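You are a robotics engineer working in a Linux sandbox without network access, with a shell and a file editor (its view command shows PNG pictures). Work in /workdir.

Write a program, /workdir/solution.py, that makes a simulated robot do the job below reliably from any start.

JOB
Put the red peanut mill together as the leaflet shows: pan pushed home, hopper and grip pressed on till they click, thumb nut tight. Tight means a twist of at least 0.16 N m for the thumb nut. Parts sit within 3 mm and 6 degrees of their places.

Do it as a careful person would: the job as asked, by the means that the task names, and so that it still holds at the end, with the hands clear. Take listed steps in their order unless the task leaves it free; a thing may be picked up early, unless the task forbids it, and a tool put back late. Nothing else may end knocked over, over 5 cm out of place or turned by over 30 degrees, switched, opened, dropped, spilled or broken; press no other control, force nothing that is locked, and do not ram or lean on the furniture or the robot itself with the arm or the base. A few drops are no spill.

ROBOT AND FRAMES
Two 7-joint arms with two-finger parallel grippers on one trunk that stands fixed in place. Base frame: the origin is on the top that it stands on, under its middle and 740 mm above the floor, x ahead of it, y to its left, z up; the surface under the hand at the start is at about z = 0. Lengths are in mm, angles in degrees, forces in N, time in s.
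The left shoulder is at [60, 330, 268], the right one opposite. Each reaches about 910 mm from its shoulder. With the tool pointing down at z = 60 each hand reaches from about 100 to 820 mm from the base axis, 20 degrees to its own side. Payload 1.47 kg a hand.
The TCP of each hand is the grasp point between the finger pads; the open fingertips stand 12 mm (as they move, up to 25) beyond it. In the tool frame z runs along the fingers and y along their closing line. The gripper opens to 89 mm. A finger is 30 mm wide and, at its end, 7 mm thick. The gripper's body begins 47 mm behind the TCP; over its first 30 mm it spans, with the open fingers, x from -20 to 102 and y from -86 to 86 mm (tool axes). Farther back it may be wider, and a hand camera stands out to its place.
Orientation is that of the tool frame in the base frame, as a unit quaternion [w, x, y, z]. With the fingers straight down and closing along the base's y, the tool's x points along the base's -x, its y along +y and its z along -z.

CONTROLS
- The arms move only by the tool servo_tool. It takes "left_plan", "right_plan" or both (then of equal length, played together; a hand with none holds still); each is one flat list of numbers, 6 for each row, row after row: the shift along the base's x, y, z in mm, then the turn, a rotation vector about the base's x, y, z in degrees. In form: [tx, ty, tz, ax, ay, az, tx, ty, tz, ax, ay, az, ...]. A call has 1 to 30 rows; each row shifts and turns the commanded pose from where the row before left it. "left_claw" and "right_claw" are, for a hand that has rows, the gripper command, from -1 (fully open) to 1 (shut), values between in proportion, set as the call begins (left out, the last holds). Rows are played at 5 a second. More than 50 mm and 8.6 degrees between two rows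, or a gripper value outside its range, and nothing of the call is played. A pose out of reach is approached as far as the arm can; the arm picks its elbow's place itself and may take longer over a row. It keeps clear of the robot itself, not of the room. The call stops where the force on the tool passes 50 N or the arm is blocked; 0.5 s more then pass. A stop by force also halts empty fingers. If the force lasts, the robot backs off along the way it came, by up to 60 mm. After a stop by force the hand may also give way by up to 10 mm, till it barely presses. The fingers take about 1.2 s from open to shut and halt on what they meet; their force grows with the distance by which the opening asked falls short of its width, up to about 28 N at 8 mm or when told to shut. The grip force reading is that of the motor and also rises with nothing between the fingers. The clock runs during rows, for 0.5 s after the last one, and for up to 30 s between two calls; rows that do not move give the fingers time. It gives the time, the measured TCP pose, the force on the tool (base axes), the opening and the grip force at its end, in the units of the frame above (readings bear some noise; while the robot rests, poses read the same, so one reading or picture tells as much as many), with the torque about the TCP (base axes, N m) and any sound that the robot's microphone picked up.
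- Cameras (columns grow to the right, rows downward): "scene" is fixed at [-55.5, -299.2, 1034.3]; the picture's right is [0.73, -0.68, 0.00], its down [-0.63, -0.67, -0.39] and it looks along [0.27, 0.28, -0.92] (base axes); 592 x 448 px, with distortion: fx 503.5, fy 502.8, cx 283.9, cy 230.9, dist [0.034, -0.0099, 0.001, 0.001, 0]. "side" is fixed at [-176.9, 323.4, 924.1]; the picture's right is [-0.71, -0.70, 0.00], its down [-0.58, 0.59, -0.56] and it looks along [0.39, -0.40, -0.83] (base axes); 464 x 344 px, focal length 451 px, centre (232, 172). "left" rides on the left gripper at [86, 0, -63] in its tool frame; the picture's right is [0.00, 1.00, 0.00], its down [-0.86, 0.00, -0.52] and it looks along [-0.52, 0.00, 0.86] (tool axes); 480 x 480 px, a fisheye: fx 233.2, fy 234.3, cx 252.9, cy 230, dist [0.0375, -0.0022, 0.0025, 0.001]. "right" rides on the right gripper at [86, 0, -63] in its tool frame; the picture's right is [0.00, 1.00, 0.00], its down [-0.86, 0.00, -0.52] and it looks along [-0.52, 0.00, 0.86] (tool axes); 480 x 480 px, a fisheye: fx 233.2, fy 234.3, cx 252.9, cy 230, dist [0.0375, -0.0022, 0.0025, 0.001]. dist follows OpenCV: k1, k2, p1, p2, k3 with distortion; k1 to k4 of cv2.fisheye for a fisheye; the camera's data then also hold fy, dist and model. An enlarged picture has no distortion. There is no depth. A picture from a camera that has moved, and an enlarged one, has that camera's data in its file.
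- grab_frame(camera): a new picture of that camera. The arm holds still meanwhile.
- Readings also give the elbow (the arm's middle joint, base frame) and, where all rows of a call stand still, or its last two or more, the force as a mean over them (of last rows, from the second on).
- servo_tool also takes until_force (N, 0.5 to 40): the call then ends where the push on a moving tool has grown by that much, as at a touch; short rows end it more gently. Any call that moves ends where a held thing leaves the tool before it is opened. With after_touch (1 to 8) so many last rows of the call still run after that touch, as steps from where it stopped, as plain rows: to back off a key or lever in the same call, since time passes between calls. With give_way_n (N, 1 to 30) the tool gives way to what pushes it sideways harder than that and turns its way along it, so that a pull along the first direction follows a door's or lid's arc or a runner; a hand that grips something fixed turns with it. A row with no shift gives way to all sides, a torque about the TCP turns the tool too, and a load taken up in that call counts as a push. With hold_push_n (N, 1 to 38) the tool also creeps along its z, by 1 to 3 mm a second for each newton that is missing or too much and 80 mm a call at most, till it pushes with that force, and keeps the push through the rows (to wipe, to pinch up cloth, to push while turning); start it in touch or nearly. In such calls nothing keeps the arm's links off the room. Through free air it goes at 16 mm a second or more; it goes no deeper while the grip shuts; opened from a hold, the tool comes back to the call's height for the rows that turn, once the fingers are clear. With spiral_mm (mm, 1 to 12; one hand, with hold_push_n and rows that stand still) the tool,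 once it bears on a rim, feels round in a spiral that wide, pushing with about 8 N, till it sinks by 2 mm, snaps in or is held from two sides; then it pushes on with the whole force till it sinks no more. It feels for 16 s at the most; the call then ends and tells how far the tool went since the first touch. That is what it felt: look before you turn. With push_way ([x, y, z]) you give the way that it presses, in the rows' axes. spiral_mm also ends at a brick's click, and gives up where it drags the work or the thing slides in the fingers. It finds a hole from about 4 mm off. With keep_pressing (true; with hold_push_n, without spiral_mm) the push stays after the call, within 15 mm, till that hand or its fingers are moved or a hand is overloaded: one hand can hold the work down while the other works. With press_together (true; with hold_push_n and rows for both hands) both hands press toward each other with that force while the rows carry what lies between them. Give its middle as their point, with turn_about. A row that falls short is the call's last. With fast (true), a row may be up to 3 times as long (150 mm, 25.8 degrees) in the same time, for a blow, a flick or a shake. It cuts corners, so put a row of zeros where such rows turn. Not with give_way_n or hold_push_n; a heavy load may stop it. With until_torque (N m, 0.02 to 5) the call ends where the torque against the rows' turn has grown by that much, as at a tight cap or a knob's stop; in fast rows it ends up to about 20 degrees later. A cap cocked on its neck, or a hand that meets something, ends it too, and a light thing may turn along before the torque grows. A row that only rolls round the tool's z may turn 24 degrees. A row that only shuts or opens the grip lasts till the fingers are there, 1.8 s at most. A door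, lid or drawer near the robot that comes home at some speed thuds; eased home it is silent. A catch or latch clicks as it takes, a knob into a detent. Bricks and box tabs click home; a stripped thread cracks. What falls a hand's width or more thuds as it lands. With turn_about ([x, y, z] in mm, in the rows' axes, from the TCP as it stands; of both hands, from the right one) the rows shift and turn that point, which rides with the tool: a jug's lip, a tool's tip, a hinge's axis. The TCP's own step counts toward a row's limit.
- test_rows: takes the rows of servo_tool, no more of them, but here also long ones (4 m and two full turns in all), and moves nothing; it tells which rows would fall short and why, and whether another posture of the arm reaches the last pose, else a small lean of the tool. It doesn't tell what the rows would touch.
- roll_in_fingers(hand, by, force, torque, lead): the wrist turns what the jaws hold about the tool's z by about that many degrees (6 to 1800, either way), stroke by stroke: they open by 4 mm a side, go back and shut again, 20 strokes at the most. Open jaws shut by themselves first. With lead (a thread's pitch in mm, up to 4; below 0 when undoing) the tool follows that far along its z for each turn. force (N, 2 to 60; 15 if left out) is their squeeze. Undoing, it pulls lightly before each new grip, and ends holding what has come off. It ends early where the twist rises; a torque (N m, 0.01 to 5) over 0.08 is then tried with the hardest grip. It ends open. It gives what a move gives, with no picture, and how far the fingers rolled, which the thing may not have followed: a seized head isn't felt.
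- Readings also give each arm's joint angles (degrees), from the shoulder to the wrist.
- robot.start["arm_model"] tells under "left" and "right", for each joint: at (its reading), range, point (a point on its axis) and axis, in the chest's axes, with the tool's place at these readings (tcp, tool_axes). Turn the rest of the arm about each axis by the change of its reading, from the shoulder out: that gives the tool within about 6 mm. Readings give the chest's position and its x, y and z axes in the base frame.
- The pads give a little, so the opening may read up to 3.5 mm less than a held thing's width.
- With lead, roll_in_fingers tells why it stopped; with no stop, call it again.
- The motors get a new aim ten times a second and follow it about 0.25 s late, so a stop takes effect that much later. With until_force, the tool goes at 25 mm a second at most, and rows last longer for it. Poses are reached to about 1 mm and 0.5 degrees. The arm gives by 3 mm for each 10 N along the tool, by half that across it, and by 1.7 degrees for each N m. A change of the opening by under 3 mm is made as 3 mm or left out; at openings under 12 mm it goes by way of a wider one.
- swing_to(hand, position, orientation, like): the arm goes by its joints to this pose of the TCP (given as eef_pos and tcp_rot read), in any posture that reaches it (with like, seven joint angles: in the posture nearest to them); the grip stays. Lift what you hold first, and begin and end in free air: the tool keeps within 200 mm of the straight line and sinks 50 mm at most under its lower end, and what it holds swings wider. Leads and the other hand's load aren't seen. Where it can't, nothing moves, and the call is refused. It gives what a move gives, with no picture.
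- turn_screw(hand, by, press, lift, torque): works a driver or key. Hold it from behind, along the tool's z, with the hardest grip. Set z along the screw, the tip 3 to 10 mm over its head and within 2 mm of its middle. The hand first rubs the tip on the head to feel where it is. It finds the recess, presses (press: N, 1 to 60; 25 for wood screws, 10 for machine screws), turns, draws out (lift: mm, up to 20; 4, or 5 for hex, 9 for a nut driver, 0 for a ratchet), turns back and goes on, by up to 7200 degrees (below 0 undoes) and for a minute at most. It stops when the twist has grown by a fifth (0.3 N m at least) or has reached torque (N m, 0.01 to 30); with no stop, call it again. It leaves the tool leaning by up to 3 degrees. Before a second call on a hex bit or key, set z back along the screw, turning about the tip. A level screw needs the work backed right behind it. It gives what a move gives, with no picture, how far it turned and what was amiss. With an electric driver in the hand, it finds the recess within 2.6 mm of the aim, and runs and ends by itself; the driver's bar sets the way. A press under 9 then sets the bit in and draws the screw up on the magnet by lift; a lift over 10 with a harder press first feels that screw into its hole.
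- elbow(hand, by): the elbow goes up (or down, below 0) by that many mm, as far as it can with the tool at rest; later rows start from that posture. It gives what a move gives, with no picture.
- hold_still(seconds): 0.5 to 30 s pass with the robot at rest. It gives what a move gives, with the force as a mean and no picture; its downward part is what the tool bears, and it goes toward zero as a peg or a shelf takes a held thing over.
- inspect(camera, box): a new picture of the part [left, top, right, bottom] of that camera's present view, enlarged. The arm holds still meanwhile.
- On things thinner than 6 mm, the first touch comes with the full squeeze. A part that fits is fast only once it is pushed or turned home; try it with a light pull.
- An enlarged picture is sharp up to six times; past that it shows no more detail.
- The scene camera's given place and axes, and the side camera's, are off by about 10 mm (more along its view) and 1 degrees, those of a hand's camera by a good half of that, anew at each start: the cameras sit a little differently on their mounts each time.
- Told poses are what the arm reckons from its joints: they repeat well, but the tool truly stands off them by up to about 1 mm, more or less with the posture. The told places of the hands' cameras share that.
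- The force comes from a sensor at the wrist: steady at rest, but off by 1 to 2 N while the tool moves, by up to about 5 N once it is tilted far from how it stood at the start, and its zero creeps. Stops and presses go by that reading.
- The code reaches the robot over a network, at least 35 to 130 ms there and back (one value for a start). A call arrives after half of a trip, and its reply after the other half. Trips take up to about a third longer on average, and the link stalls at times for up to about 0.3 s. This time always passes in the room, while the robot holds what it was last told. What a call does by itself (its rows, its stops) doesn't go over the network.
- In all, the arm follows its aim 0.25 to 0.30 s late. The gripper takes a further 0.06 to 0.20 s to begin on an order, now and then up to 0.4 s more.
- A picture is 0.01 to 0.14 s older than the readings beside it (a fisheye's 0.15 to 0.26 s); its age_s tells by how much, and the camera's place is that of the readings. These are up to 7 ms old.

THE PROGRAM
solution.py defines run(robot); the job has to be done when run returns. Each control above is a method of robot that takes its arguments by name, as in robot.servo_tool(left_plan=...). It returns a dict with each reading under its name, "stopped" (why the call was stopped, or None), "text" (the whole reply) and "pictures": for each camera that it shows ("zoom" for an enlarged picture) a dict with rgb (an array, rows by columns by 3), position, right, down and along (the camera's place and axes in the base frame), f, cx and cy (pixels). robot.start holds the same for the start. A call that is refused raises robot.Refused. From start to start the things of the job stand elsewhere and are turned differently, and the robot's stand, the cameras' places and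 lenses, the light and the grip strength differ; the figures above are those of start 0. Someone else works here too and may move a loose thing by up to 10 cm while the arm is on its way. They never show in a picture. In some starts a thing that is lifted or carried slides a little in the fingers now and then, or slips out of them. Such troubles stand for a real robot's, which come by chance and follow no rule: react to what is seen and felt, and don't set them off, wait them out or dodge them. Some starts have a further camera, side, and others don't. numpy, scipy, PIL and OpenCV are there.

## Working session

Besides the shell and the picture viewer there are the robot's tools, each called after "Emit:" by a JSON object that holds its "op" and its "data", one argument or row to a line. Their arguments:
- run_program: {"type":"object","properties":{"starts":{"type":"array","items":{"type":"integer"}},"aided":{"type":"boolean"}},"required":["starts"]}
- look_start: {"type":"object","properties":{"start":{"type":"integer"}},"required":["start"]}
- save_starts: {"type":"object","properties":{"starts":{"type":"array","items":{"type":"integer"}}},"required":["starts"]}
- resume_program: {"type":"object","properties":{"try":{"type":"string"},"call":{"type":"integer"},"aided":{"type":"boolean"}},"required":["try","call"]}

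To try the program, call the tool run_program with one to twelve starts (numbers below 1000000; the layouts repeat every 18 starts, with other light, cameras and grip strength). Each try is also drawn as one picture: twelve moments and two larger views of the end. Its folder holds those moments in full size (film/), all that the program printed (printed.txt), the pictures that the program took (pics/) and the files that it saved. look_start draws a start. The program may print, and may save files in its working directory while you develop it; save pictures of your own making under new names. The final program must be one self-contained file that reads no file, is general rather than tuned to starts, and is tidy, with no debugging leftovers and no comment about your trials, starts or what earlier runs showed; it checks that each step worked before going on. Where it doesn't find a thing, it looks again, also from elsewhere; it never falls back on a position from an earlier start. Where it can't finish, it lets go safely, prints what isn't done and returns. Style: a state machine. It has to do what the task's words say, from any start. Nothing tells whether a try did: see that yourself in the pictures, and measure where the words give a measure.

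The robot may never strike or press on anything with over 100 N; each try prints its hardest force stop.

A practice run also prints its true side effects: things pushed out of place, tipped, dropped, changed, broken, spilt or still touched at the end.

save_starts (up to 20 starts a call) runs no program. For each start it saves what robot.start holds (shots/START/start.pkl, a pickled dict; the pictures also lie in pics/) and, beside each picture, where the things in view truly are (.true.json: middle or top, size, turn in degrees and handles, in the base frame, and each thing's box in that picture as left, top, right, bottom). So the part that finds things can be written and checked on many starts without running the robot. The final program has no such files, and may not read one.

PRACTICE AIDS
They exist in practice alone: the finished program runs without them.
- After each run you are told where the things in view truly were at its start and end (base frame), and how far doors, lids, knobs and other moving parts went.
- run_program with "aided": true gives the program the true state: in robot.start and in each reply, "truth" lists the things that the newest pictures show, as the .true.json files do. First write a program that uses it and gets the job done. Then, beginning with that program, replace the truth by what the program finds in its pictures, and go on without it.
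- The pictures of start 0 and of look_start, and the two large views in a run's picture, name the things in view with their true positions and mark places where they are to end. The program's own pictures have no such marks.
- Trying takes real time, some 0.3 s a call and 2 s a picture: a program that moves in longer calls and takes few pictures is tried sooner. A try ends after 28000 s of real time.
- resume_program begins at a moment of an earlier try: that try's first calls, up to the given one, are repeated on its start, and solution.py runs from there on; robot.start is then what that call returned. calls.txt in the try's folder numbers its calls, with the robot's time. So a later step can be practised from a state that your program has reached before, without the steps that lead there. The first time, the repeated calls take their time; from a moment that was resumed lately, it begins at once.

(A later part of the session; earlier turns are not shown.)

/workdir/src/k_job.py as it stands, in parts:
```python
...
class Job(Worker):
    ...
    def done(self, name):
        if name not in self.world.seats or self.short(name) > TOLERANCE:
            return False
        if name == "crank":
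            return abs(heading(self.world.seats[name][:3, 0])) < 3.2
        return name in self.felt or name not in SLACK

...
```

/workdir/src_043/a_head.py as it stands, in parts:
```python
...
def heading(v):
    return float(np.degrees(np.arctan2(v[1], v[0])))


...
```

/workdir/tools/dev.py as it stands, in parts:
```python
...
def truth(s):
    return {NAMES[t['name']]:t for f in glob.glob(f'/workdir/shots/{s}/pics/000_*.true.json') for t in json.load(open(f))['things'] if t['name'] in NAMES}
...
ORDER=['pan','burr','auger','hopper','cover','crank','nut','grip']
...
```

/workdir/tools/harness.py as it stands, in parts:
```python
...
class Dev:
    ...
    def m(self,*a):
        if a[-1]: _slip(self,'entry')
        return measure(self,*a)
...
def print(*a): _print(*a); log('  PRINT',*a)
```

```bash
cd /workdir && python3 - <<'E'
p='src/k_job.py'; s=open(p).read()
old='''            return abs(heading(self.world.seats[name][:3, 0])) < 3.2
'''
new='''            settled = "nut" in self.world.seats or self.repeats[name, "straighten"]
            return abs(heading(self.world.seats[name][:3, 0])) < (3.2 if settled else 1.5)
'''
assert old in s
open(p,'w').write(s.replace(old,new))
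E
for f in runs/03[3678]_start*/log.txt runs/04[378]_start*/log.txt; do grep -nE "left the tool|isn't in the|thud" $f | grep -v PRINT | sed "s#^#$(dirname $f | cut -c6-) #" ; done | cut -c1-210 | head -80
```

```text
033_start16 86:   > 342 l ['stopped in row 1 (left hand): the held thing left the tool'] p [314.2, 10.8, 163.7] F [0.2, 0.6, 0.3] w 46.8
036_start62 108:   > 399 l ['stopped in row 1 (left hand): the held thing left the tool'] p [339.2, 41.4, 164.4] F [0.4, 0.4, -0.2] w 45.9
036_start64 53:   > 228 r ['stopped in row 3 (right hand): the held thing left the tool'] p [383.8, -313.2, 82.5] F [0.7, -0.1, 0.1] w 33.6
036_start64 103:   > 381 r ['stopped in row 1 (right hand): the held thing left the tool'] p [260.7, 12.3, 164.8] F [0.4, 0.5, 0.2] w 46.0
036_start64 111:   > 397 l ['heard: thud', 'stopped in row 3 (left hand): the held thing left the tool'] p [367.9, 341.7, 131.9] F [-0.5, -0.4, -0.2] w 14.7
036_start64 139:   > 469 swing_to ['heard: thud', 'stopped (left hand): the held thing left the tool; the commanded pose is now the measured one']
036_start65 54:   > 216 l ['heard: thud'] p [262.5, -172.3, 219.1] F [-0.3, 0.1, -0.5] w 32.8
036_start65 89:   > 337 l ['stopped in row 1 (left hand): the held thing left the tool'] p [223.7, -59.2, 162.2] F [-0.4, 0.0, -0.7] w 46.4
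036_start66 86:   > 343 l ['stopped in row 1 (left hand): the held thing left the tool'] p [246.8, -114.5, 162.7] F [-0.2, 1.0, 2.6] w 42.0
036_start67 80:   > 328 l ['stopped in row 1 (left hand): the held thing left the tool'] p [298.6, 31.5, 164.8] F [-0.2, 0.4, -0.1] w 46.4
036_start68 77:   > 314 r ['stopped in row 1 (right hand): the held thing left the tool'] p [364.5, -59.7, 162.3] F [-0.2, 0.8, 0.7] w 46.1
037_start54 57:   > 248 l ['stopped in row 3 (left hand): the held thing left the tool'] p [249.0, -300.7, 142.9] F [0.3, -0.1, 0.1] w 0.0
037_start54 68:   > 276 l ['stopped in row 3 (left hand): the held thing left the tool'] p [246.6, -300.5, 144.3] F [0.4, 0.0, 0.3] w 0.0
037_start54 111:   > 401 l ['stopped in row 1 (left hand): the held thing left the tool'] p [263.0, -18.5, 163.6] F [-0.2, -0.4, 0.2] w 45.6
037_start55 126:   > 428 l ['stopped in row 1 (left hand): the held thing left the tool'] p [299.6, 63.9, 165.1] F [-0.1, 0.4, -0.4] w 46.7
037_start56 92:   > 344 l ['stopped in row 1 (left hand): the held thing left the tool'] p [302.9, 26.3, 165.0] F [0.8, 0.0, 0.7] w 45.6
037_start57 84:   > 325 l ['stopped in row 1 (left hand): the held thing left the tool'] p [330.5, 79.0, 165.3] F [0.1, 0.0, -0.8] w 43.2
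037_start57 108:   > 385 r ['stopped in row 3 (right hand): the held thing left the tool'] p [418.9, -166.9, 73.2] F [0.1, 0.2, 0.0] w 0.0
037_start58 80:   > 318 l ['stopped in row 1 (left hand): the held thing left the tool'] p [297.5, 33.4, 164.5] F [0.0, 0.2, -0.2] w 46.9
037_start59 60:   > 255 l ['stopped in row 3 (left hand): the held thing left the tool'] p [208.8, -247.3, 141.2] F [-0.1, -0.3, -0.9] w 0.0
037_start59 98:   > 375 r ['stopped in row 1 (right hand): the held thing left the tool'] p [310.5, -35.6, 164.9] F [0.2, 0.0, 0.0] w 45.6
037_start60 77:   > 297 r ['stopped in row 1 (right hand): the held thing left the tool'] p [315.1, -109.2, 164.4] F [0.1, 0.1, -0.1] w 46.4
037_start63 76:   > 308 l ['stopped in row 1 (left hand): the held thing left the tool'] p [337.9, 79.8, 164.6] F [-0.3, -0.3, -0.2] w 46.0
037_start69 77:   > 308 l ['stopped in row 1 (left hand): the held thing left the tool'] p [317.3, 84.2, 164.2] F [0.5, 0.1, 0.5] w 46.5
037_start70 18:   > 119 swing_to ['heard: thud', 'stopped (right hand): the held thing left the tool; the commanded pose is now the measured one']
037_start70 109:   > 400 l ['stopped in row 1 (left hand): the held thing left the tool'] p [315.1, 10.1, 162.5] F [0.5, 0.3, 0.2] w 46.4
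037_start70 118:   > 419 swing_to ['heard: thud', 'stopped (right hand): the held thing left the tool; the commanded pose is now the measured one']
037_start70 122:   > 420 r ['heard: thud, thud'] p [303.8, 34.3, 262.4] F [0.2, -0.2, -0.5] w 72.8
037_start71 79:   > 320 r ['stopped in row 1 (right hand): the held thing left the tool'] p [334.9, -32.0, 162.1] F [-0.9, -0.8, 1.8] w 42.0
038_start72 82:   > 332 l ['stopped in row 1 (left hand): the held thing left the tool'] p [263.5, -18.9, 164.7] F [-0.2, 0.2, 0.9] w 42.3
038_start73 77:   > 320 l ['stopped in row 1 (left hand): the held thing left the tool'] p [298.1, 64.0, 164.4] F [0.1, 0.5, 0.5] w 45.9
038_start74 76:   > 311 l ['stopped in row 1 (left hand): the held thing left the tool'] p [303.8, 25.4, 165.5] F [0.1, 0.2, 0.7] w 46.2
038_start75 75:   > 316 l ['stopped in row 1 (left hand): the held thing left the tool'] p [329.5, 79.4, 165.2] F [0.2, 0.0, -0.2] w 46.4
038_start76 75:   > 302 l ['stopped in row 1 (left hand): the held thing left the tool'] p [296.9, 33.7, 165.1] F [-0.1, -0.3, 0.1] w 40.8
038_start77 63:   > 248 swing_to ['stopped (right hand): the held thing left the tool; the commanded pose is now the measured one']
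038_start77 94:   > 328 l ['heard: thud'] p [208.7, -246.6, 218.2] F [1.0, 0.0, -0.2] w 32.7
038_start77 103:   > 356 swing_to ['heard: thud', 'stopped (left hand): the held thing left the tool; the commanded pose is now the measured one']
038_start77 141:   > 475 r ['stopped in row 1 (right hand): the held thing left the tool'] p [309.6, -35.5, 165.4] F [-0.5, -0.1, -0.8] w 46.5
038_start78 55:   > 213 r ['heard: thud'] p [435.7, -380.9, 217.8] F [0.6, 0.7, -0.4] w 32.8
038_start79 102:   > 372 r ['stopped in row 1 (right hand): the held thing left the tool'] p [290.9, -71.0, 164.0] F [-0.3, -0.3, -0.1] w 46.0
038_start80 80:   > 333 l ['stopped in row 1 (left hand): the held thing left the tool'] p [340.3, 42.2, 164.5] F [-0.2, -0.1, 0.2] w 46.5
038_start81 85:   > 326 l ['stopped in row 1 (left hand): the held thing left the tool'] p [338.9, 78.3, 166.4] F [-1.0, 0.1, -0.3] w 45.7
038_start82 45:   > 208 swing_to ['heard: thud', 'stopped (right hand): the held thing left the tool; the commanded pose is now the measured one']
038_start83 82:   > 309 l ['stopped in row 1 (left hand): the held thing left the tool'] p [222.6, -57.9, 161.7] F [-0.1, -0.3, 0.1] w 45.6
043_start84 93:   > 364 l ['stopped in row 1 (left hand): the held thing left the tool'] p [244.6, -110.9, 165.2] F [0.1, -0.5, -0.4] w 45.6
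043_start85 75:   > 310 l ['stopped in row 1 (left hand): the held thing left the tool'] p [298.7, 30.7, 165.3] F [0.1, 0.2, 0.0] w 46.2
043_start85 135:   > 462 l ['heard: thud'] p [420.7, -239.7, 171.9] F [3.7, -0.1, -0.4] w 42.8
043_start86 112:   > 408 r ['stopped in row 1 (right hand): the held thing left the tool'] p [365.3, -59.0, 164.0] F [1.0, 0.0, -0.4] w 46.0
043_start86 174:   > 577 r ['heard: thud'] p [365.5, 8.0, 231.2] F [1.4, 0.2, 0.0] w 42.8
043_start87 74:   > 309 l ['stopped in row 1 (left hand): the held thing left the tool'] p [317.6, 85.4, 162.7] F [0.6, -1.1, 0.0] w 44.8
043_start88 131:   > 414 l ['stopped in row 1 (left hand): the held thing left the tool'] p [312.6, 11.9, 162.4] F [0.0, -0.7, 0.1] w 46.8
043_start88 157:   > 483 r ['stopped in row 3 (right hand): the held thing left the tool'] p [469.6, -135.1, 79.5] F [0.2, 0.4, -0.3] w 0.0
043_start88 171:   > 518 r ['stopped in row 2 (right hand): the held thing left the tool'] p [461.4, -141.7, 64.5] F [0.7, 0.4, -0.5] w 0.0
043_start88 199:   > 596 l ['stopped in row 2 (left hand): the held thing left the tool'] p [439.5, 327.9, 120.5] F [0.4, 0.0, -0.1] w 0.0
043_start88 237:   > 670 swing_to ['heard: thud', 'stopped (right hand): the held thing left the tool; the commanded pose is now the measured one']
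043_start89 85:   > 350 r ['stopped in row 1 (right hand): the held thing left the tool'] p [333.7, -33.7, 164.5] F [0.3, 0.4, -0.6] w 46.0
043_start89 147:   > 513 swing_to ['heard: thud', 'stopped (left hand): the held thing left the tool; the commanded pose is now the measured one']
043_start90 81:   > 331 l ['stopped in row 1 (left hand): the held thing left the tool'] p [262.1, -17.7, 161.3] F [-0.2, 0.3, 0.0] w 46.5
043_start91 146:   > 482 l ['stopped in row 1 (left hand): the held thing left the tool'] p [300.3, 66.4, 166.5] F [-0.6, 1.0, 0.4] w 44.8
043_start92 76:   > 321 l ['stopped in row 1 (left hand): the held thing left the tool'] p [303.4, 26.9, 165.7] F [0.5, 0.2, 0.1] w 42.8
043_start92 116:   > 440 swing_to ['heard: thud', 'stopped (right hand): the held thing left the tool; the commanded pose is now the measured one']
043_start92 122:   > 443 hold_still ['heard: thud, thud']
047_start78 85:   > 344 r ['stopped in row 1 (right hand): the held thing left the tool'] p [315.6, -109.9, 163.4] F [0.7, 0.4, -0.5] w 45.6
047_start85 78:   > 334 l ['stopped in row 1 (left hand): the held thing left the tool'] p [297.8, 31.3, 165.3] F [-0.1, 0.1, 0.1] w 45.2
047_start86 78:   > 333 r ['stopped in row 1 (right hand): the held thing left the tool'] p [366.3, -59.1, 166.2] F [0.7, 0.0, -0.4] w 44.4
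047_start88 37:   > 182 r ['stopped in row 2 (right hand): the held thing left the tool'] p [195.0, -100.0, 128.0] F [0.3, 0.2, 0.1] w 29.6
047_start88 64:   > 254 swing_to ['heard: thud, thud', 'stopped (left hand): the held thing left the tool; the commanded pose is now the measured one']
047_start88 102:   > 388 l ['stopped in row 1 (left hand): the held thing left the tool'] p [313.4, 11.0, 161.4] F [-0.4, -0.5, 0.5] w 45.6
047_start88 128:   > 460 r ['heard: thud', 'stopped in row 3 (right hand): the held thing left the tool'] p [471.7, -136.1, 133.0] F [0.3, 0.5, -0.4] w 0.0
047_start88 260:   > 768 r ['heard: thud'] p [256.4, 10.6, 231.0] F [0.6, 1.0, -0.4] w 42.8
047_start91 100:   > 416 l ['stopped in row 1 (left hand): the held thing left the tool'] p [298.9, 64.6, 166.1] F [-0.5, 0.9, 0.6] w 46.4
047_start93 76:   > 342 l ['stopped in row 1 (left hand): the held thing left the tool'] p [330.1, 81.3, 163.3] F [0.2, 0.1, -0.5] w 46.0
047_start93 100:   > 408 r ['stopped in row 1 (right hand): the held thing left the tool'] p [419.0, -166.6, 88.2] F [-0.2, 0.2, -0.1] w 0.0
047_start94 76:   > 326 l ['stopped in row 1 (left hand): the held thing left the tool'] p [296.8, 33.9, 165.5] F [-0.6, -0.1, -0.1] w 45.6
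047_start95 81:   > 335 r ['stopped in row 1 (right hand): the held thing left the tool'] p [308.2, -34.9, 163.4] F [0.0, 0.4, 0.4] w 46.4
047_start96 80:   > 333 r ['stopped in row 1 (right hand): the held thing left the tool'] p [314.9, -110.3, 164.3] F [0.3, 0.0, 0.2] w 46.4
048_start100 128:   > 520 r ['stopped in row 1 (right hand): the held thing left the tool'] p [261.4, 13.0, 165.5] F [0.4, -0.3, 0.0] w 53.6
048_start97 115:   > 447 r ['stopped in row 1 (right hand): the held thing left the tool'] p [292.0, -72.1, 165.1] F [0.1, 0.3, 0.1] w 47.2
048_start97 178:   > 640 l ['stopped in row 3 (left hand): the held thing left the tool'] p [439.6, 198.3, 86.5] F [-0.7, 0.9, 0.5] w 0.0
048_start98 143:   > 547 l ['stopped in row 1 (left hand): the held thing left the tool'] p [339.3, 41.4, 164.7] F [-0.1, 0.5, 0.2] w 46.0
```

```bash
cd /workdir && for x in 036_start64:469 037_start70:119 037_start70:419 038_start77:248 038_start77:356 038_start82:208 043_start88:670 043_start89:513 043_start92:440 047_start88:254; do r=${x%:*}; c=${x#*:}; echo "== $x"; n=$(grep -n "> $c swing_to" runs/$r/log.txt | cut -d: -f1); sed -n "$((n-5)),$((n+9))p" runs/$r/log.txt | grep -E "^[0-9]|examine|> |begin" | cut -c1-150; done; sed -n 1,12p runs/043_start92/calls.txt | cut -c1-200
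```

```text
== 036_start64:469
   begin left cost 2.4 w29 yaw -165 lean 0 at [ 0.  0. 28.] q [70, 15, -4, 109, 2, 56, -125]
   > 466 l  p [274.1, -154.6, 37.8] F [0.7, -0.3, 0.5] w 28.8
468 crank carry (sim 758, real 703)
   > 469 swing_to ['heard: thud', 'stopped (left hand): the held thing left the tool; the commanded pose is now the measured one']
469 crank recover (sim 760, real 705)
470 crank seek (sim 762, real 706)
   examine 485 crank [0.58, 0.56] w0.44 n711 [ 253.8 -117.    21.7] tilt 0 yaw 166 
485 crank gauge (sim 787, real 729)
== 037_start70:119
   begin right cost 1.9 w14 yaw 90 lean 0 at [ -0.  -24.   35.6] q [75, 15, -4, 108, 1, 57, -108]
   > 116 r  p [237.8, 170.5, 43.7] F [0.3, -0.3, 0.3] w 14.1
118 pan carry (sim 200, real 279)
   > 119 swing_to ['heard: thud', 'stopped (right hand): the held thing left the tool; the commanded pose is now the measured one']
119 pan recover (sim 202, real 282)
120 pan verify (sim 204, real 282)
   examine 137 pan [0.07, 0.16] w0.03 n95 [313.3  23.5  36.7] tilt 8 yaw -173 
137 pan seek (sim 230, real 306)
   examine 149 pan [0.61, 0.55] w0.53 n541 [246.6 101.1  32.5] tilt 170 yaw 10 
== 037_start70:419
   begin right cost 2.7 w59 yaw 165 lean 0 at [ 0.  -0.  29.9] q [86, 16, -5, 108, 2, 56, 95]
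   > 416 r  p [137.6, 197.3, 31.2] F [0.4, -0.2, -0.1] w 58.0
418 cover carry (sim 684, real 761)
   > 419 swing_to ['heard: thud', 'stopped (right hand): the held thing left the tool; the commanded pose is now the measured one']
419 cover recover (sim 686, real 764)
   > 420 r ['heard: thud, thud'] p [303.8, 34.3, 262.4] F [0.2, -0.2, -0.5] w 72.8
420 cover verify (sim 688, real 765)
   examine 433 cover [0.38, 0.41] w0.36 n880 [315.6   9.4 137.1] tilt 180 yaw -175 
433 cover seek (sim 706, real 787)
   examine 446 cover [0.21, 0.13] w0.04 n592 [ 408.7 -106.8   24.5] tilt 82 yaw 97 
== 038_start77:248
245 burr recover (sim 359, real 557)
245 burr carry (sim 359, real 557)
   > 248 swing_to ['stopped (right hand): the held thing left the tool; the commanded pose is now the measured one']
248 burr recover (sim 365, real 565)
249 burr verify (sim 367, real 568)
   examine 261 burr [0.29, 0.32] w0.24 n639 [310.6 -34.5  72.5] tilt 177 yaw -90 
261 burr seek (sim 379, real 590)
   examine 274 burr [0.61, 0.59] w0.55 n932 [182.2 323.6  13.2] tilt 0 yaw -2 
== 038_start77:356
   begin left cost 1.2 w19 yaw 75 lean 0 at [-0.  -0.  82.7] q [79, 24, -4, 86, 1, 69, -30]
   > 352 l  p [209.4, -244.7, 90.1] F [0.7, 0.2, -0.1] w 18.8
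354 auger carry (sim 554, real 845)
   > 356 swing_to ['heard: thud', 'stopped (left hand): the held thing left the tool; the commanded pose is now the measured one']
356 auger recover (sim 556, real 850)
357 auger seek (sim 558, real 852)
   examine 372 auger [0.43, 0.44] w0.36 n330 [  96.3 -209.8   16. ] tilt 92 yaw -82 
372 auger pick (sim 580, real 881)
   begin right cost 4.5 w19 yaw 15 lean 60 at [-19.4  -5.2  80.6] q [83, -25, -2, 153, -4, 87, 148]
== 038_start82:208
   begin right cost 2.8 w51 yaw 90 lean 45 at [-0.  -5.1 40.1] q [25, -1, -13, 127, -13, 83, -41]
   > 205 r  p [378.3, -309.4, 48.2] F [-1.2, -0.3, 0.1] w 50.8
207 burr carry (sim 361, real 492)
   > 208 swing_to ['heard: thud', 'stopped (right hand): the held thing left the tool; the commanded pose is now the measured one']
208 burr recover (sim 363, real 495)
209 burr seek (sim 365, real 497)
   examine 221 burr [0.67, 0.66] w0.63 n913 [ 377.7 -207.7   20.6] tilt 0 yaw 124 
221 burr pick (sim 381, real 522)
   begin right cost 3.4 w51 yaw 15 lean 45 at [-5.  -1.3 40.1] q [11, 6, -11, 124, 29, 88, 30]
== 043_start88:670
   begin right cost 3.0 w29 yaw 180 lean -45 at [-19.1   0.   36.2] q [-2, 9, -12, 120, 22, 86, 31]
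   > 665 r  p [413.9, -327.5, 34.2] F [0.4, 0.6, 0.0] w 28.8
667 grip carry (sim 1219, real 1171)
   > 670 swing_to ['heard: thud', 'stopped (right hand): the held thing left the tool; the commanded pose is now the measured one']
670 grip recover (sim 1225, real 1175)
671 grip seek (sim 1226, real 1175)
   examine 683 grip [0.05] w0.01 n86 [ 350.6 -483.1   21.2] tilt 84 yaw -149 
   examine 691 grip [0.6, 0.68] w0.56 n412 [ 482.7 -150.1   14.4] tilt 84 yaw -117 
691 grip pick (sim 1253, real 1194)
   begin right cost 4.6 w29 yaw 180 lean -60 at [-22.1   0.   31.7] q [25, -3, -11, 136, 33, 43, 93]
== 043_start89:513
   begin left cost 3.6 w29 yaw 0 lean 60 at [-17.3   0.   37. ] q [82, 23, -12, 102, -23, 44, 72]
   > 510 l  p [316.3, -223.6, 43.1] F [0.1, -0.8, 0.1] w 28.4
512 grip carry (sim 977, real 973)
   > 513 swing_to ['heard: thud', 'stopped (left hand): the held thing left the tool; the commanded pose is now the measured one']
513 grip recover (sim 981, real 975)
514 grip verify (sim 982, real 977)
520 grip seek (sim 989, real 984)
   examine 532 grip [0.69, 0.53] w0.56 n412 [366.  118.2  28.4] tilt 180 yaw -0 
== 043_start92:440
   > 437 r  p [490.2, -83.5, 35.0] F [-0.2, 0.0, 0.2] w 26.9
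439 nut carry (sim 660, real 684)
439 nut set_down (sim 660, real 684)
   > 440 swing_to ['heard: thud', 'stopped (right hand): the held thing left the tool; the commanded pose is now the measured one']
440 nut recover (sim 663, real 687)
441 nut seek (sim 665, real 688)
   > 443 hold_still ['heard: thud, thud']
   examine 459 nut [0.61, 0.12] w0.18 n437 [ 405.4 -103.5   17. ] tilt 92 yaw 72 
   examine 459 nut [0.61, 0.12] w0.18 n437 [ 405.4 -103.5   17. ] tilt 92 yaw 72 
   examine 465 nut [0.4, 0.51] w0.11 n102 [ 373.7 -155.3    0.4] tilt 78 yaw -79 
== 047_start88:254
   > 250 l  p [100.6, -226.5, 35.6] F [-0.3, 0.5, 1.2] w 18.9
252 auger carry (sim 426, real 539)
252 auger set_down (sim 426, real 539)
   > 254 swing_to ['heard: thud, thud', 'stopped (left hand): the held thing left the tool; the commanded pose is now the measured one']
254 auger recover (sim 431, real 544)
255 auger seek (sim 432, real 546)
   examine 270 auger [0.47, 0.53] w0.42 n350 [ 146.9 -234.    14.9] tilt 92 yaw -119 
270 auger pick (sim 454, real 568)
   begin left cost 4.4 w19 yaw 0 lean 45 at [-20.3   0.   79.4] q [61, 13, 3, 121, 65, 49, -119]
1 1.5 s swing_to
2 4.1 s swing_to
3 6.2 s swing_to
4 8.6 s swing_to
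5 9.6 s hold_still
6 9.7 s inspect
7 12.3 s swing_to
8 13.3 s hold_still
9 13.4 s inspect
10 16.0 s swing_to
11 17.1 s hold_still
12 17.1 s inspect
```

```bash
cd /workdir && cat src/e_space.py src/c_arm.py
```

```text
# ---------------------------------------------------------------- keeping clear

def fill(x0, x1, y0, y1, z0, z1, radius, margin):
    """Rows of a centre and a radius: spheres that fill a box, and a margin round it."""
    rows = [np.linspace(a + 0.8 * radius, b - 0.8 * radius, 1 + int(np.ceil((b - a - 1.6 * radius) / 1.4 / radius)))
            if b - a > 2 * radius else [(a + b) / 2] for a, b in ((x0, x1), (y0, y1), (z0, z1))]
    return np.array([(*centre, radius + margin) for centre in itertools.product(*rows)])


PAD_BALLS = np.vstack([fill(-15, 15, 0, 7, -9, 0, 3.5, 0.3), fill(-15, 15, 0, 12.5, -38, -7, 6.25, 0.5)])
SHELL_BALLS = np.vstack([fill(-24, 28, -52, 52, -72, -47, 9, 2), fill(-32, 34, -54, 54, -160, -68, 22, 3),
                         fill(73, 110, -13, 13, -102, -63, 10, 4), fill(35, 75, -12, 12, -130, -95, 14, 3),
                         fill(-57, -30, -25, 25, -125, -80, 13.5, 3), fill(-38, 38, -52, 52, -185, -145, 25, 3)])
HULL_BALLS = np.array([(0, 25, -5, 38), (0, -25, -5, 38), (0, 50, -60, 42), (0, -50, -60, 42), (0, 0, -115, 66),
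                       (88, 0, -84, 34), (-42, 0, -102, 36), (0, 0, -165, 54)], float)


def pad_balls(opening):
    pad = PAD_BALLS + (0, opening / 2, fingertip(opening), 0)
    return np.vstack([pad, pad * (1, -1, 1, 1)])


def shell_balls(opening):
    """The gripper behind its pads."""
    knuckle = [np.interp(opening, (0, 44, 89), values) for values in ((0, 0, 0), (39, 58, 74), (-42, -52, -68))]
    links = np.c_[np.linspace((0, opening / 2 + 15, fingertip(opening) - 40), knuckle, 4), np.full(4, 15.0)]
    return np.vstack([links, links * (1, -1, 1, 1), SHELL_BALLS])


def gripper_balls(opening):
    return np.vstack([pad_balls(opening), shell_balls(opening)])


@functools.cache
def body_balls(body):
    balls = fill(*np.ravel([body.low, body.high], "F"), 5.5, 1)
    return balls[body.distance(balls[:, :3]) < 2]


def carried(poses, balls):
    """The spheres at each of the poses."""
    poses = np.reshape(poses, (-1, 4, 4))
    centres = balls[:, :3] @ poses[:, :3, :3].transpose(0, 2, 1) + poses[:, None, :3, 3]
    return np.concatenate([centres, np.broadcast_to(balls[:, 3:], (len(poses), len(balls), 1))], 2)


def room_among(things, balls, most=25.0):
    """For each set of spheres, how far it is from the things (body, pose), up to a limit."""
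    centres, radii = balls[..., :3].reshape(-1, 3), balls[..., 3].ravel()
    room = np.full(len(radii), float(most))
    for group in (np.flatnonzero(radii <= 18), np.flatnonzero(radii > 18)):
        if len(group):
            points, size = centres[group], radii[group]
            limit = size.max() + most
            low, high = points.min(0) - limit, points.max(0) + limit
            for body, at in things:
                middle, half = apply(at, body.centre), np.abs(at[:3, :3]) @ (body.high - body.centre)
                if np.all((middle + half > low) & (middle - half < high)):
                    room[group] = np.minimum(room[group], body.distance(apply(inv(at), points), limit) - size)
    return room.reshape(balls.shape[:2]).min(1)


def room_between(balls, others):
    """For each set of spheres, how far it is from the other spheres."""
    others = others if others.ndim == 3 else others[None]
    apart = np.linalg.norm(balls[:, :, None, :3] - others[:, None, :, :3], axis=3)
    return (apart - balls[:, :, None, 3] - others[:, None, :, 3]).min((1, 2))


def whole_arm(arm, q):
    tools, links = arm.balls(q)
    return np.concatenate([links, carried(tools, HULL_BALLS)], 1)


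def arm_room(arm, q, things):
    """How far the links are from the things, and the wrist and hand from the upper arm and the other shoulder."""
    balls = whole_arm(arm, q)
    return np.min([room_among(things, balls[:, 3:11]), room_between(balls[:, 8:], balls[:, :3]) + 12,
                   room_between(balls[:, 8:], balls[:, :1] * (1, -1, 1, 1)) - 10], 0)


def reach(arm, ways, things):
    """For each way (poses that the tool goes through) the least strain, and the posture to begin it in."""
    costs, firsts = np.full(len(ways), np.inf), np.zeros((len(ways), 7))
    wrists = ways[:, :, :3, 3] - arm.WRIST * ways[:, :, :3, 2]
    near = np.flatnonzero(np.linalg.norm(wrists - arm.points[0], axis=2).max(1) < 720)
    if not len(near):
        return costs, firsts
    index, first = arm.postures(ways[near, 0])
    index, q, cost = near[index], first, np.zeros(len(first))
    for station in range(ways.shape[1]):
        if not len(q):
            return costs, firsts
        q, reached = arm.solve(ways[index, station], q, 8)
        room, freedom = arm_room(arm, q, things), arm.freedom(q) if ways.shape[1] > 1 else 1
        cost = np.maximum(cost, arm.strain(q) + np.maximum(0, 20 - room) / 15 + np.maximum(0, 0.3 - freedom) * 20)
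        good = reached & (arm.margin(q) > 4) & (room > 3) & (freedom > 0.14)
        index, first, q, cost = index[good], first[good], q[good], cost[good]
    order = np.argsort(-cost)
    costs[index[order]], firsts[index[order]] = cost[order], first[order]
    return costs, firsts


class Router:
    """Finds swings that take an arm from one posture to another, clear of the things and the other arm."""

    SCATTER = (40, 25, 30, 25, 45, 40, 45)

    def __init__(self, arm, things, balls, other):
        self.arm, self.things, self.balls, self.other = arm, things, balls, other
        self.random = np.random.default_rng()

    def room(self, q):
        hand = room_among(self.things, carried(self.arm.chain(q)[0], self.balls))
        apart = room_between(whole_arm(self.arm, q), self.other)
        return np.min([hand, arm_room(self.arm, q, self.things) + 8, apart], 0)

    def clear(self, a, b):
        """Whether the swing keeps its distance; near its ends it needs no more than they have."""
        for spacing in (12.0, 1.5):
            q = np.linspace(a, b, 3 + int(np.abs(b - a).max() / spacing))
            room, tcp = self.room(q), self.arm.chain(q)[0][:, :3, 3]
            needed = [room[end] - 2 + 0.12 * np.linalg.norm(tcp - tcp[end], axis=1) for end in (0, -1)]
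            if np.any(room < np.minimum(np.minimum(*needed), 16)):
                return False
        return True

    def raised(self, q, heights):
        tool = self.arm.chain(q)[0][0]
        higher, reached = self.arm.solve(np.array([shift(z=h) @ tool for h in heights]), q, 16, 0.3)
        return [each for each in higher[reached & (self.room(higher) > 12)] if self.clear(q, each)]

    def pieces(self, a, b):
        """The swing cut into pieces that neither sag nor stray far from a straight line."""
        tcp = self.arm.chain(np.linspace(a, b, 13))[0][:, :3, 3]
        stray = np.linalg.norm(np.cross(tcp - tcp[0], unit(tcp[-1] - tcp[0])), axis=1).max()
        if stray < 120 and tcp[:, 2].min() > min(tcp[0, 2], tcp[-1, 2]) - 25 and np.abs(b - a).max() < 170:
            return [b]
        return self.pieces(a, (a + b) / 2) + self.pieces((a + b) / 2, b)

    def explore(self, starts, goals):
        """A chain of postures from one of the starts to one of the goals, by trees that grow from both ends."""
        trees = [[q] for q in starts], [[q] for q in goals]
        for attempt in range(900):
            growing, facing = trees[attempt % 2], trees[1 - attempt % 2]
            target = self.random.normal(starts[0] + self.random.random() * (goals[0] - starts[0]), self.SCATTER)
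            branch = min(growing, key=lambda branch: np.linalg.norm(branch[-1] - target))
            steps = np.linspace(1, 0.2, 5)[:, None] * np.clip(target - branch[-1], -60, 60) + branch[-1]
            steps = steps[(self.room(steps) > 18) & (self.arm.margin(steps) > 3) &
                          (self.arm.chain(steps)[0][:, 2, 3] < 600)]
            if len(steps) and self.clear(branch[-1], steps[0]):
                growing.append(branch + [steps[0]])
                partner = min(facing, key=lambda branch: np.linalg.norm(branch[-1] - steps[0]))
                if self.clear(steps[0], partner[-1]):
                    return (growing[-1] + partner[::-1])[::1 - 2 * (attempt % 2)]
        return []

    def shortened(self, chain):
        """The chain without the postures that can be passed by."""
        last = next(i for i in range(len(chain) - 1, 0, -1) if i == 1 or self.clear(chain[0], chain[i]))
        return chain[:1] + (self.shortened(chain[last:]) if last < len(chain) - 1 else chain[-1:])

    def chains(self, start, goal):
        """Lists of postures from the start to the goal, the plainest first."""
        yield [start, goal]
        ups, downs = (self.raised(q, (50, 110, 190, 280)) for q in (start, goal))
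        pairs = itertools.product([[]] + [[q] for q in ups], [[]] + [[q] for q in downs])
        lifts = sorted((a + b for a, b in pairs), key=lambda way: sum(self.arm.chain(q)[0][0, 2, 3] for q in way))
        yield from ([start, *lift, goal] for lift in lifts[1:])
        found = (self.explore([start, *ups], [goal, *downs]) for _ in range(3))
        found = [self.shortened([start, *chain, goal]) for chain in itertools.takewhile(len, found)]
        yield from sorted(found, key=lambda chain: np.linalg.norm(np.diff(chain, axis=0), axis=1).sum())

    def route(self, start, goal, refused):
        """The postures to swing to in turn, none of them near a refused one; it is empty if there is no way."""
        for chain in self.chains(start, goal):
            if all(self.clear(*leg) for leg in itertools.pairwise(chain)):
                stops = [q for leg in itertools.pairwise(chain) for q in self.pieces(*leg)]
                if all(np.abs(stop - each).max() > 15 for stop in stops[:-1] for each in refused):
                    return stops
        return []

# ---------------------------------------------------------------- arm kinematics

class Arm:
    """Forward and inverse kinematics of one arm, for many postures at once."""

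    WRIST = 200.0
    EASY = np.array([45.0, -15.0, -10.0, 120.0, 0.0, 80.0, 0.0])
    STIFFNESS = np.array([0.15, 0.6, 1.0, 0.3, 0.7, 0.3, 0.05])
    LIMITS = np.array([(-120, 170), (-55, 105), (-170, 170), (20, 174), (-175, 175), (-70, 140), (-175, 175)]).T
    SEEDS = np.array([[0, -20, 0, 125, 0, 80, 0], [50, -50, -60, 125, -40, 80, 0], [-50, -50, 60, 125, 40, 80, 0],
                      [0, -10, 0, 150, 100, 60, 0], [0, -10, 0, 150, -100, 60, 0],
                      [0, -10, 0, 155, 150, -30, 0], [0, -10, 0, 155, -150, -30, 0]], float)

    def __init__(self, model, chest):
        self.at = np.array(model["at"])
        self.low, self.high = np.clip(np.array(model["range"]).T, *self.LIMITS)
        self.points = apply(chest, model["point"])
        self.axes = unit(model["axis"]) @ chest[:3, :3].T
        u, _, v = np.linalg.svd(np.array(model["tool_axes"]).T)
        self.tool = chest @ pose(model["tcp"], u @ v)
        self.cross = np.array([np.cross(a, np.eye(3)).T for a in self.axes])

    def chain(self, q):
        """The tool's poses, and the points and axes of the joints."""
        q = np.radians(np.atleast_2d(q) - self.at)
        R, t = np.tile(np.eye(3), (len(q), 1, 1)), np.zeros((len(q), 3))
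        points, axes = [], []
        for i, K in enumerate(self.cross):
            points.append(R @ self.points[i] + t)
            axes.append(R @ self.axes[i])
            s, c = np.sin(q[:, i])[:, None, None], np.cos(q[:, i])[:, None, None]
            R = R @ (np.eye(3) + s * K + (1 - c) * (K @ K))
            t = points[-1] - R @ self.points[i]
        T = np.tile(np.eye(4), (len(q), 1, 1))
        T[:, :3, :3], T[:, :3, 3] = R, t
        return T @ self.tool, np.stack(points, 1), np.stack(axes, 1)

    def margin(self, q):
        return np.minimum(q - self.low, self.high - q).min(-1)

    def solve(self, goals, q, steps=25, relax=0.0):
        """Postures for the goals, starting from q; relax draws them toward an easy one."""
        q = np.array(np.broadcast_to(q, (max(len(goals), len(np.atleast_2d(q))), 7)), float)
        for step in range(steps + 1):
            T, points, axes = self.chain(q)
            swing = rotvec(goals[:, :3, :3] @ T[:, :3, :3].transpose(0, 2, 1))
            error = np.c_[(goals[:, :3, 3] - T[:, :3, 3]) / 4, swing]
            size = np.linalg.norm(error, axis=1)
            if step == steps or (not relax and size.max() < 0.05):
                return q, size < 0.3
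            arms = np.cross(axes, T[:, None, :3, 3] - points) * np.radians(1) / 4
            J = np.concatenate([arms, axes], 2).transpose(0, 2, 1)
            pull = np.zeros_like(q)
            if relax and step < steps - 4:
                pull = self.STIFFNESS * (self.EASY - q) * 0.25
                pull += np.maximum(0, self.low + 22 - q) - np.maximum(0, q - self.high + 22)
                pull = np.clip(pull * relax, -12, 12)
            error = error * np.minimum(1, 35 / (size + 1e-9))[:, None] - np.einsum("nij,nj->ni", J, pull)
            x = np.linalg.solve(J @ J.transpose(0, 2, 1) + 0.003 * np.eye(6), error[..., None])[..., 0]
            q = np.clip(q + pull + np.einsum("nij,ni->nj", J, x), self.low + 1, self.high - 1)

    def postures(self, goals):
        """Several postures for each goal: the goals' indices and the joint angles."""
        index = np.repeat(np.arange(len(goals)), len(self.SEEDS))
        q = np.tile(self.SEEDS, (len(goals), 1))
        wrist = goals[index, :3, 3] - self.WRIST * goals[index, :3, 2] - self.points[0]
        q[:, 0] += np.degrees(np.arctan2(wrist[:, 1], wrist[:, 0])) * self.axes[0, 2]
        T, _, axes = self.chain(q)
        across, wanted = T[:, :3, 0], goals[index, :3, 0]
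        roll = np.arctan2(np.sum(np.cross(across, wanted) * axes[:, 6], 1), np.sum(across * wanted, 1))
        q[:, 6] = np.clip(np.degrees(roll), -150, 150)
        q, reached = self.solve(goals[index], q, 28, 1.0)
        return index[reached], q[reached]

    def balls(self, q):
        """The tool's poses, and spheres round the links from the shoulder to the flange."""
        T, p, axes = self.chain(q)
        forearm, last = unit(axes[:, 4] * np.sum(axes[:, 4] * (p[:, 4] - p[:, 3]), 1)[:, None]), T[:, :3, 2]
        centres = ([p[:, 1] + t * (p[:, 2] - p[:, 1]) for t in (0, 0.35, 0.7)] + [p[:, 3]] +
                   [p[:, 4] - s * forearm for s in (290, 210, 135, 65, 0)] + [p[:, 6] - s * last for s in (95, 35)])
        radii = np.broadcast_to(np.array([80, 72, 68, 85, 62, 54, 52, 52, 58, 48, 46])[:, None], (len(T), 11, 1))
        return T, np.concatenate([np.stack(centres, 1), radii], 2)

    def freedom(self, q):
        """How readily the tool moves in its worst direction: zero in a singular posture."""
        T, points, axes = self.chain(q)
        arms = np.cross(axes, (T[:, :3, 3] - self.WRIST * T[:, :3, 2])[:, None] - points) / 300
        return np.linalg.svd(np.concatenate([arms, axes], 2), compute_uv=False)[:, -1]

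    def strain(self, q):
        """How far a posture is from an easy one and how near to the joints' ends."""
        near = np.maximum(0, 25 - np.minimum(q - self.low, self.high - q))
        return (self.STIFFNESS * (q - self.EASY) ** 2).sum(-1) / 4000 + (near ** 2).sum(-1) / 150
```

```bash
cd /workdir && cat tools/t_chain.py tools/t_plan.py; python3 - <<'E'
exec(open('tools/dev.py').read())
for s in range(18):
    t=truth(s); m=t['mill']
    print(s,'mill',m['centre'][:2],m['yaw'],'board',t.get('board',{}).get('centre'),'leaf',t.get('leaflet',{}).get('centre',[0,0])[:2],' '.join(f"{n[:2]}{int(t[n]['centre'][0])},{int(t[n]['centre'][1])}/{int(t[n]['tilt'])}" for n in ORDER if n in t))
E
```

```text
exec(open('/workdir/tools/dev.py').read())
def drop_at(w,n,att,rng,wide):
    b=BODIES[n]; pts=b.creases[::3,:3]; things=[t for t in w.things(n) if t[0] is not TABLE]
    for _ in range(500):
        a=apply(w.loose[n],b.centre)[:2]; m=w.mill[:2,3]; xy=a+(m-a)*rng.uniform(0,1)+rng.normal(size=2)*wide
        R=turn(EZ,rng.uniform(0,360))@att; R=pose(-apply(R,b.centre))@R
        on=np.all(np.abs(apply(inv(w.board),(*xy,0))[:2])<(310,140))
        T=pose((*xy,8*on-b.lowest(R)))@R
        if room_among(things,np.c_[apply(T,pts)+(0,0,.6),np.zeros(len(pts))][None])[0]>0.2 and xy[0]>20: return T
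def chain(w,P,n):
    steps=[]; sd=0
    for _ in range(5):
        place=w.loose[n]; o=P.picks(n,place,P.seating(n))
        o=cheapest(o+P.detours(n,place,3+3*sd))
        if not o:
            g=P.nudges(n); return steps+['NO PICK',f'nudge {len(g)}',g and (round(g[0].cost,1),(g[0].way[2]-g[0].way[1])[:2,3].round(),describe(g[0].way[1]))]
        o=o[0]; del w.loose[n]; f=P.fittings(o.hand,o.detail)
        if f and f[0].cost<=6+3*(sd+1)-3: return steps+[f'in {o.cost:.1f}']
        s=P.set_downs(o.hand,o.detail); sd+=1
        if not s: return steps+['NO SET DOWN']
        T=s[0].detail[2]; tilt=angle(T[:3,2],EZ); steps.append(f'set {tilt:.0f}+{BODIES[n].lowest(T)-8:.0f} [{describe(o.way[-1])[9:18]} >{describe(s[0].way[-1])[13:18]}]')
        c=apply(T,BODIES[n].centre); T=aligning(T[:3,2],EZ if tilt<RIGHTING[n]+3 else -EZ if tilt>150 else unit(T[:3,2]*(1,1,0)),c)@T; T[2,3]+=8-BODIES[n].lowest(T)
        w.loose[n]=T
    return steps+['LOOP']
if __name__=='__main__':
  for s in map(int,sys.argv[1:]):
    rng=np.random.default_rng(s)
    for i,n in enumerate(ORDER):
        for ax,tilt,_ in RESTS[n]+TUMBLES[n]+[(EY,180,0)]*(n=='hopper'):
            if not(abs(tilt)>100 or n in('crank','nut','pan') and tilt or (s,n,tilt)==(0,'burr',90)): continue
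            w,arms=world_of(s); P=Planner(arms,w)
            for m in ORDER[:i]: w.seats[m]=w.seat(m); del w.loose[m]
            T=drop_at(w,n,turn(ax,170 if tilt==190 and 0 else tilt),rng,45); w.loose[n]=T; t=time.time()
            c=apply(T,BODIES[n].centre); near=sorted((room_among([x],np.c_[apply(T,BODIES[n].creases[:,:3]),np.zeros(len(BODIES[n].creases))][None],99)[0],TN.get(id(x[0]),'?')) for x in w.things(n) if x[0] not in FLOOR[:2])[0]
            r=chain(w,P,n)
            print(s,n,'xyz'[int(np.argmax(ax))],tilt,c.round(),f'{near[1]} {near[0]:.0f}',r,f'{time.time()-t:.0f}s',flush=True)
exec(open('/workdir/tools/dev.py').read())
for s in map(int,sys.argv[1:]):
    w,arms=world_of(s); P=Planner(arms,w); line=f'{s:2d}'; notes=[]; t0=time.time()
    for n in ORDER:
        o=P.picks(n,w.loose[n],P.seating(n)); at=w.loose[n]
        if not o or o[0].cost>7:
            d=P.detours(n,at,3); w.loose.pop(n); sd=P.set_downs(d[0].hand,d[0].detail) if d else []
            notes.append(f"   {n:6s} detour at {apply(at,BODIES[n].centre).round()} "+(f"{d[0].hand[0]} {d[0].cost:4.1f} w{d[0].detail.width} {describe(d[0].detail.pose)} {explain(arms,d[0],w.things(n),d[0].detail.width+GAPE)}" if d else 'NO PICK')+(f"\n        down {sd[0].cost:.1f} tilt {angle(sd[0].detail[-1][:3,2],EZ):.0f} at {sd[0].detail[-1][:3,3].round()} fit {[round(f.cost,1) for f in P.fittings(d[0].hand,d[0].detail)[:1]]}" if sd else ' NO DOWN'))
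        w.loose.pop(n,None)
        if o:
            f=P.fittings(o[0].hand,o[0].detail); short=0
            if f and n=='pan': short=-(inv(w.mill@w.seat(n))@f[0].detail[-1])[1,3].round()
            line+=f" {n[:3]} {o[0].hand[0]}{o[0].cost:4.1f}"+(f'/{f[0].cost:.0f}' if f else '!')
            if n in PUSHES: p=P.pushes(n,short); line+=f'p{p[0].cost:.0f}' if p else ' NOPUSH'
        else: line+=f' {n[:3]} NONE'
        w.seats[n]=SEATS[n]@turn(EY,3.5*(n=='crank'))
    print('\n'.join([line+f' {time.time()-t0:.0f}s']+notes),flush=True)
0 mill [244.0, -20.0] -91.0 board [294.0, -21.0, 12.0] leaf [558.0, -130.0] pa140,167/9 bu91,-144/0 au250,-306/0 ho229,263/0 co378,222/0 cr363,-169/0 nu380,114/0 gr356,-417/82
1 mill [279.0, 64.0] -94.0 board [329.0, 61.0, 12.0] leaf [611.0, 8.0] pa256,202/0 bu226,-110/0 au285,-304/90 ho283,349/0 co368,298/0 cr452,-94/0 nu464,184/0 gr437,-341/84
2 mill [285.0, 25.0] -90.0 board [335.0, 25.0, 12.0] leaf [615.0, 66.0] pa205,154/0 bu301,-101/0 au392,-259/0 ho254,306/0 co404,283/0 cr382,-208/0 nu481,-86/48 gr284,-336/83
3 mill [351.0, 74.0] 78.0 board [337.0, -3.0, 12.0] leaf [603.0, 41.0] pa160,228/0 bu311,-279/0 au383,-307/0 ho307,254/0 co419,215/0 cr437,-129/0 nu384,364/0 gr122,-156/83
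4 mill [278.0, 34.0] -94.0 board [328.0, 31.0, 12.0] leaf [605.0, -7.0] pa351,189/0 bu169,193/0 au430,-213/0 ho262,307/0 co385,289/0 cr233,-65/0 nu451,274/0 gr221,-188/83
5 mill [290.0, -34.0] -90.0 board [340.0, -34.0, 12.0] leaf [609.0, -13.0] pa278,94/0 bu185,-161/12 au209,-246/0 ho420,89/0 co145,120/0 cr370,-189/8 nu477,-188/0 gr270,-276/84
6 mill [296.0, -110.0] -83.0 board [311.0, -95.0, 12.0] leaf [613.0, -51.0] pa383,115/0 bu150,-204/10 au436,-381/0 ho213,20/0 co375,282/0 cr339,-268/13 nu171,102/0 gr200,-308/84
7 mill [272.0, -71.0] -88.0 board [322.0, -69.0, 12.0] leaf [597.0, -2.0] pa144,52/7 bu187,-195/0 au341,-455/0 ho345,236/0 co365,67/0 cr348,-245/28 nu440,198/0 gr248,-397/104
8 mill [346.0, 60.0] 165.0 board [347.0, 98.0, 12.0] leaf [611.0, 66.0] pa201,132/14 bu192,-102/14 au447,-147/0 ho357,368/0 co440,271/0 cr397,-83/0 nu205,353/49 gr414,-228/104
9 mill [338.0, 59.0] -5.0 board [310.0, 48.0, 12.0] leaf [600.0, 64.0] pa155,188/6 bu214,59/0 au285,-336/92 ho359,219/0 co402,339/0 cr274,215/0 nu252,431/0 gr279,-150/84
10 mill [243.0, 15.0] -92.0 board [292.0, 13.0, 12.0] leaf [560.0, -25.0] pa301,130/0 bu375,-305/20 au180,-355/92 ho290,237/0 co361,328/16 cr244,-139/0 nu394,155/0 gr388,-143/83
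11 mill [233.0, -43.0] 152.0 board [285.0, -25.0, 12.0] leaf [560.0, -25.0] pa392,188/0 bu257,-340/19 au262,-173/0 ho283,271/0 co188,240/0 cr123,-187/6 nu235,171/0 gr433,-262/65
12 mill [226.0, -114.0] -87.0 board [276.0, -111.0, 12.0] leaf [555.0, -90.0] pa117,114/13 bu340,-435/12 au157,-497/92 ho255,105/0 co368,175/0 cr375,-217/14 nu401,44/0 gr474,-324/84
13 mill [279.0, 30.0] -94.0 board [329.0, 27.0, 12.0] leaf [608.0, -2.0] pa264,158/0 bu448,-114/0 au377,-130/0 ho362,328/0 co424,173/0 cr268,-248/0 nu262,338/0 gr441,-248/82
14 mill [386.0, -53.0] 103.0 board [352.0, -61.0, 12.0] leaf [610.0, -101.0] pa365,92/0 bu314,-188/0 au174,-190/0 ho441,115/0 co485,206/0 cr351,-281/0 nu297,80/0 gr53,-205/83
15 mill [299.0, 84.0] -90.0 board [349.0, 83.0, 12.0] leaf [606.0, 76.0] pa373,362/0 bu271,-201/0 au115,-99/0 ho260,353/0 co408,224/0 cr336,-76/5 nu498,320/44 gr458,-261/83
16 mill [313.0, 29.0] -175.0 board [335.0, 31.0, 12.0] leaf [610.0, 25.0] pa283,168/0 bu196,-105/0 au126,-224/92 ho322,266/0 co138,197/0 cr422,-160/26 nu438,327/0 gr403,-316/83
17 mill [348.0, -47.0] 43.0 board [341.0, -31.0, 12.0] leaf [618.0, -73.0] pa305,119/0 bu214,-254/0 au443,-234/0 ho210,169/0 co333,291/14 cr442,172/0 nu213,15/0 gr331,-235/84
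```

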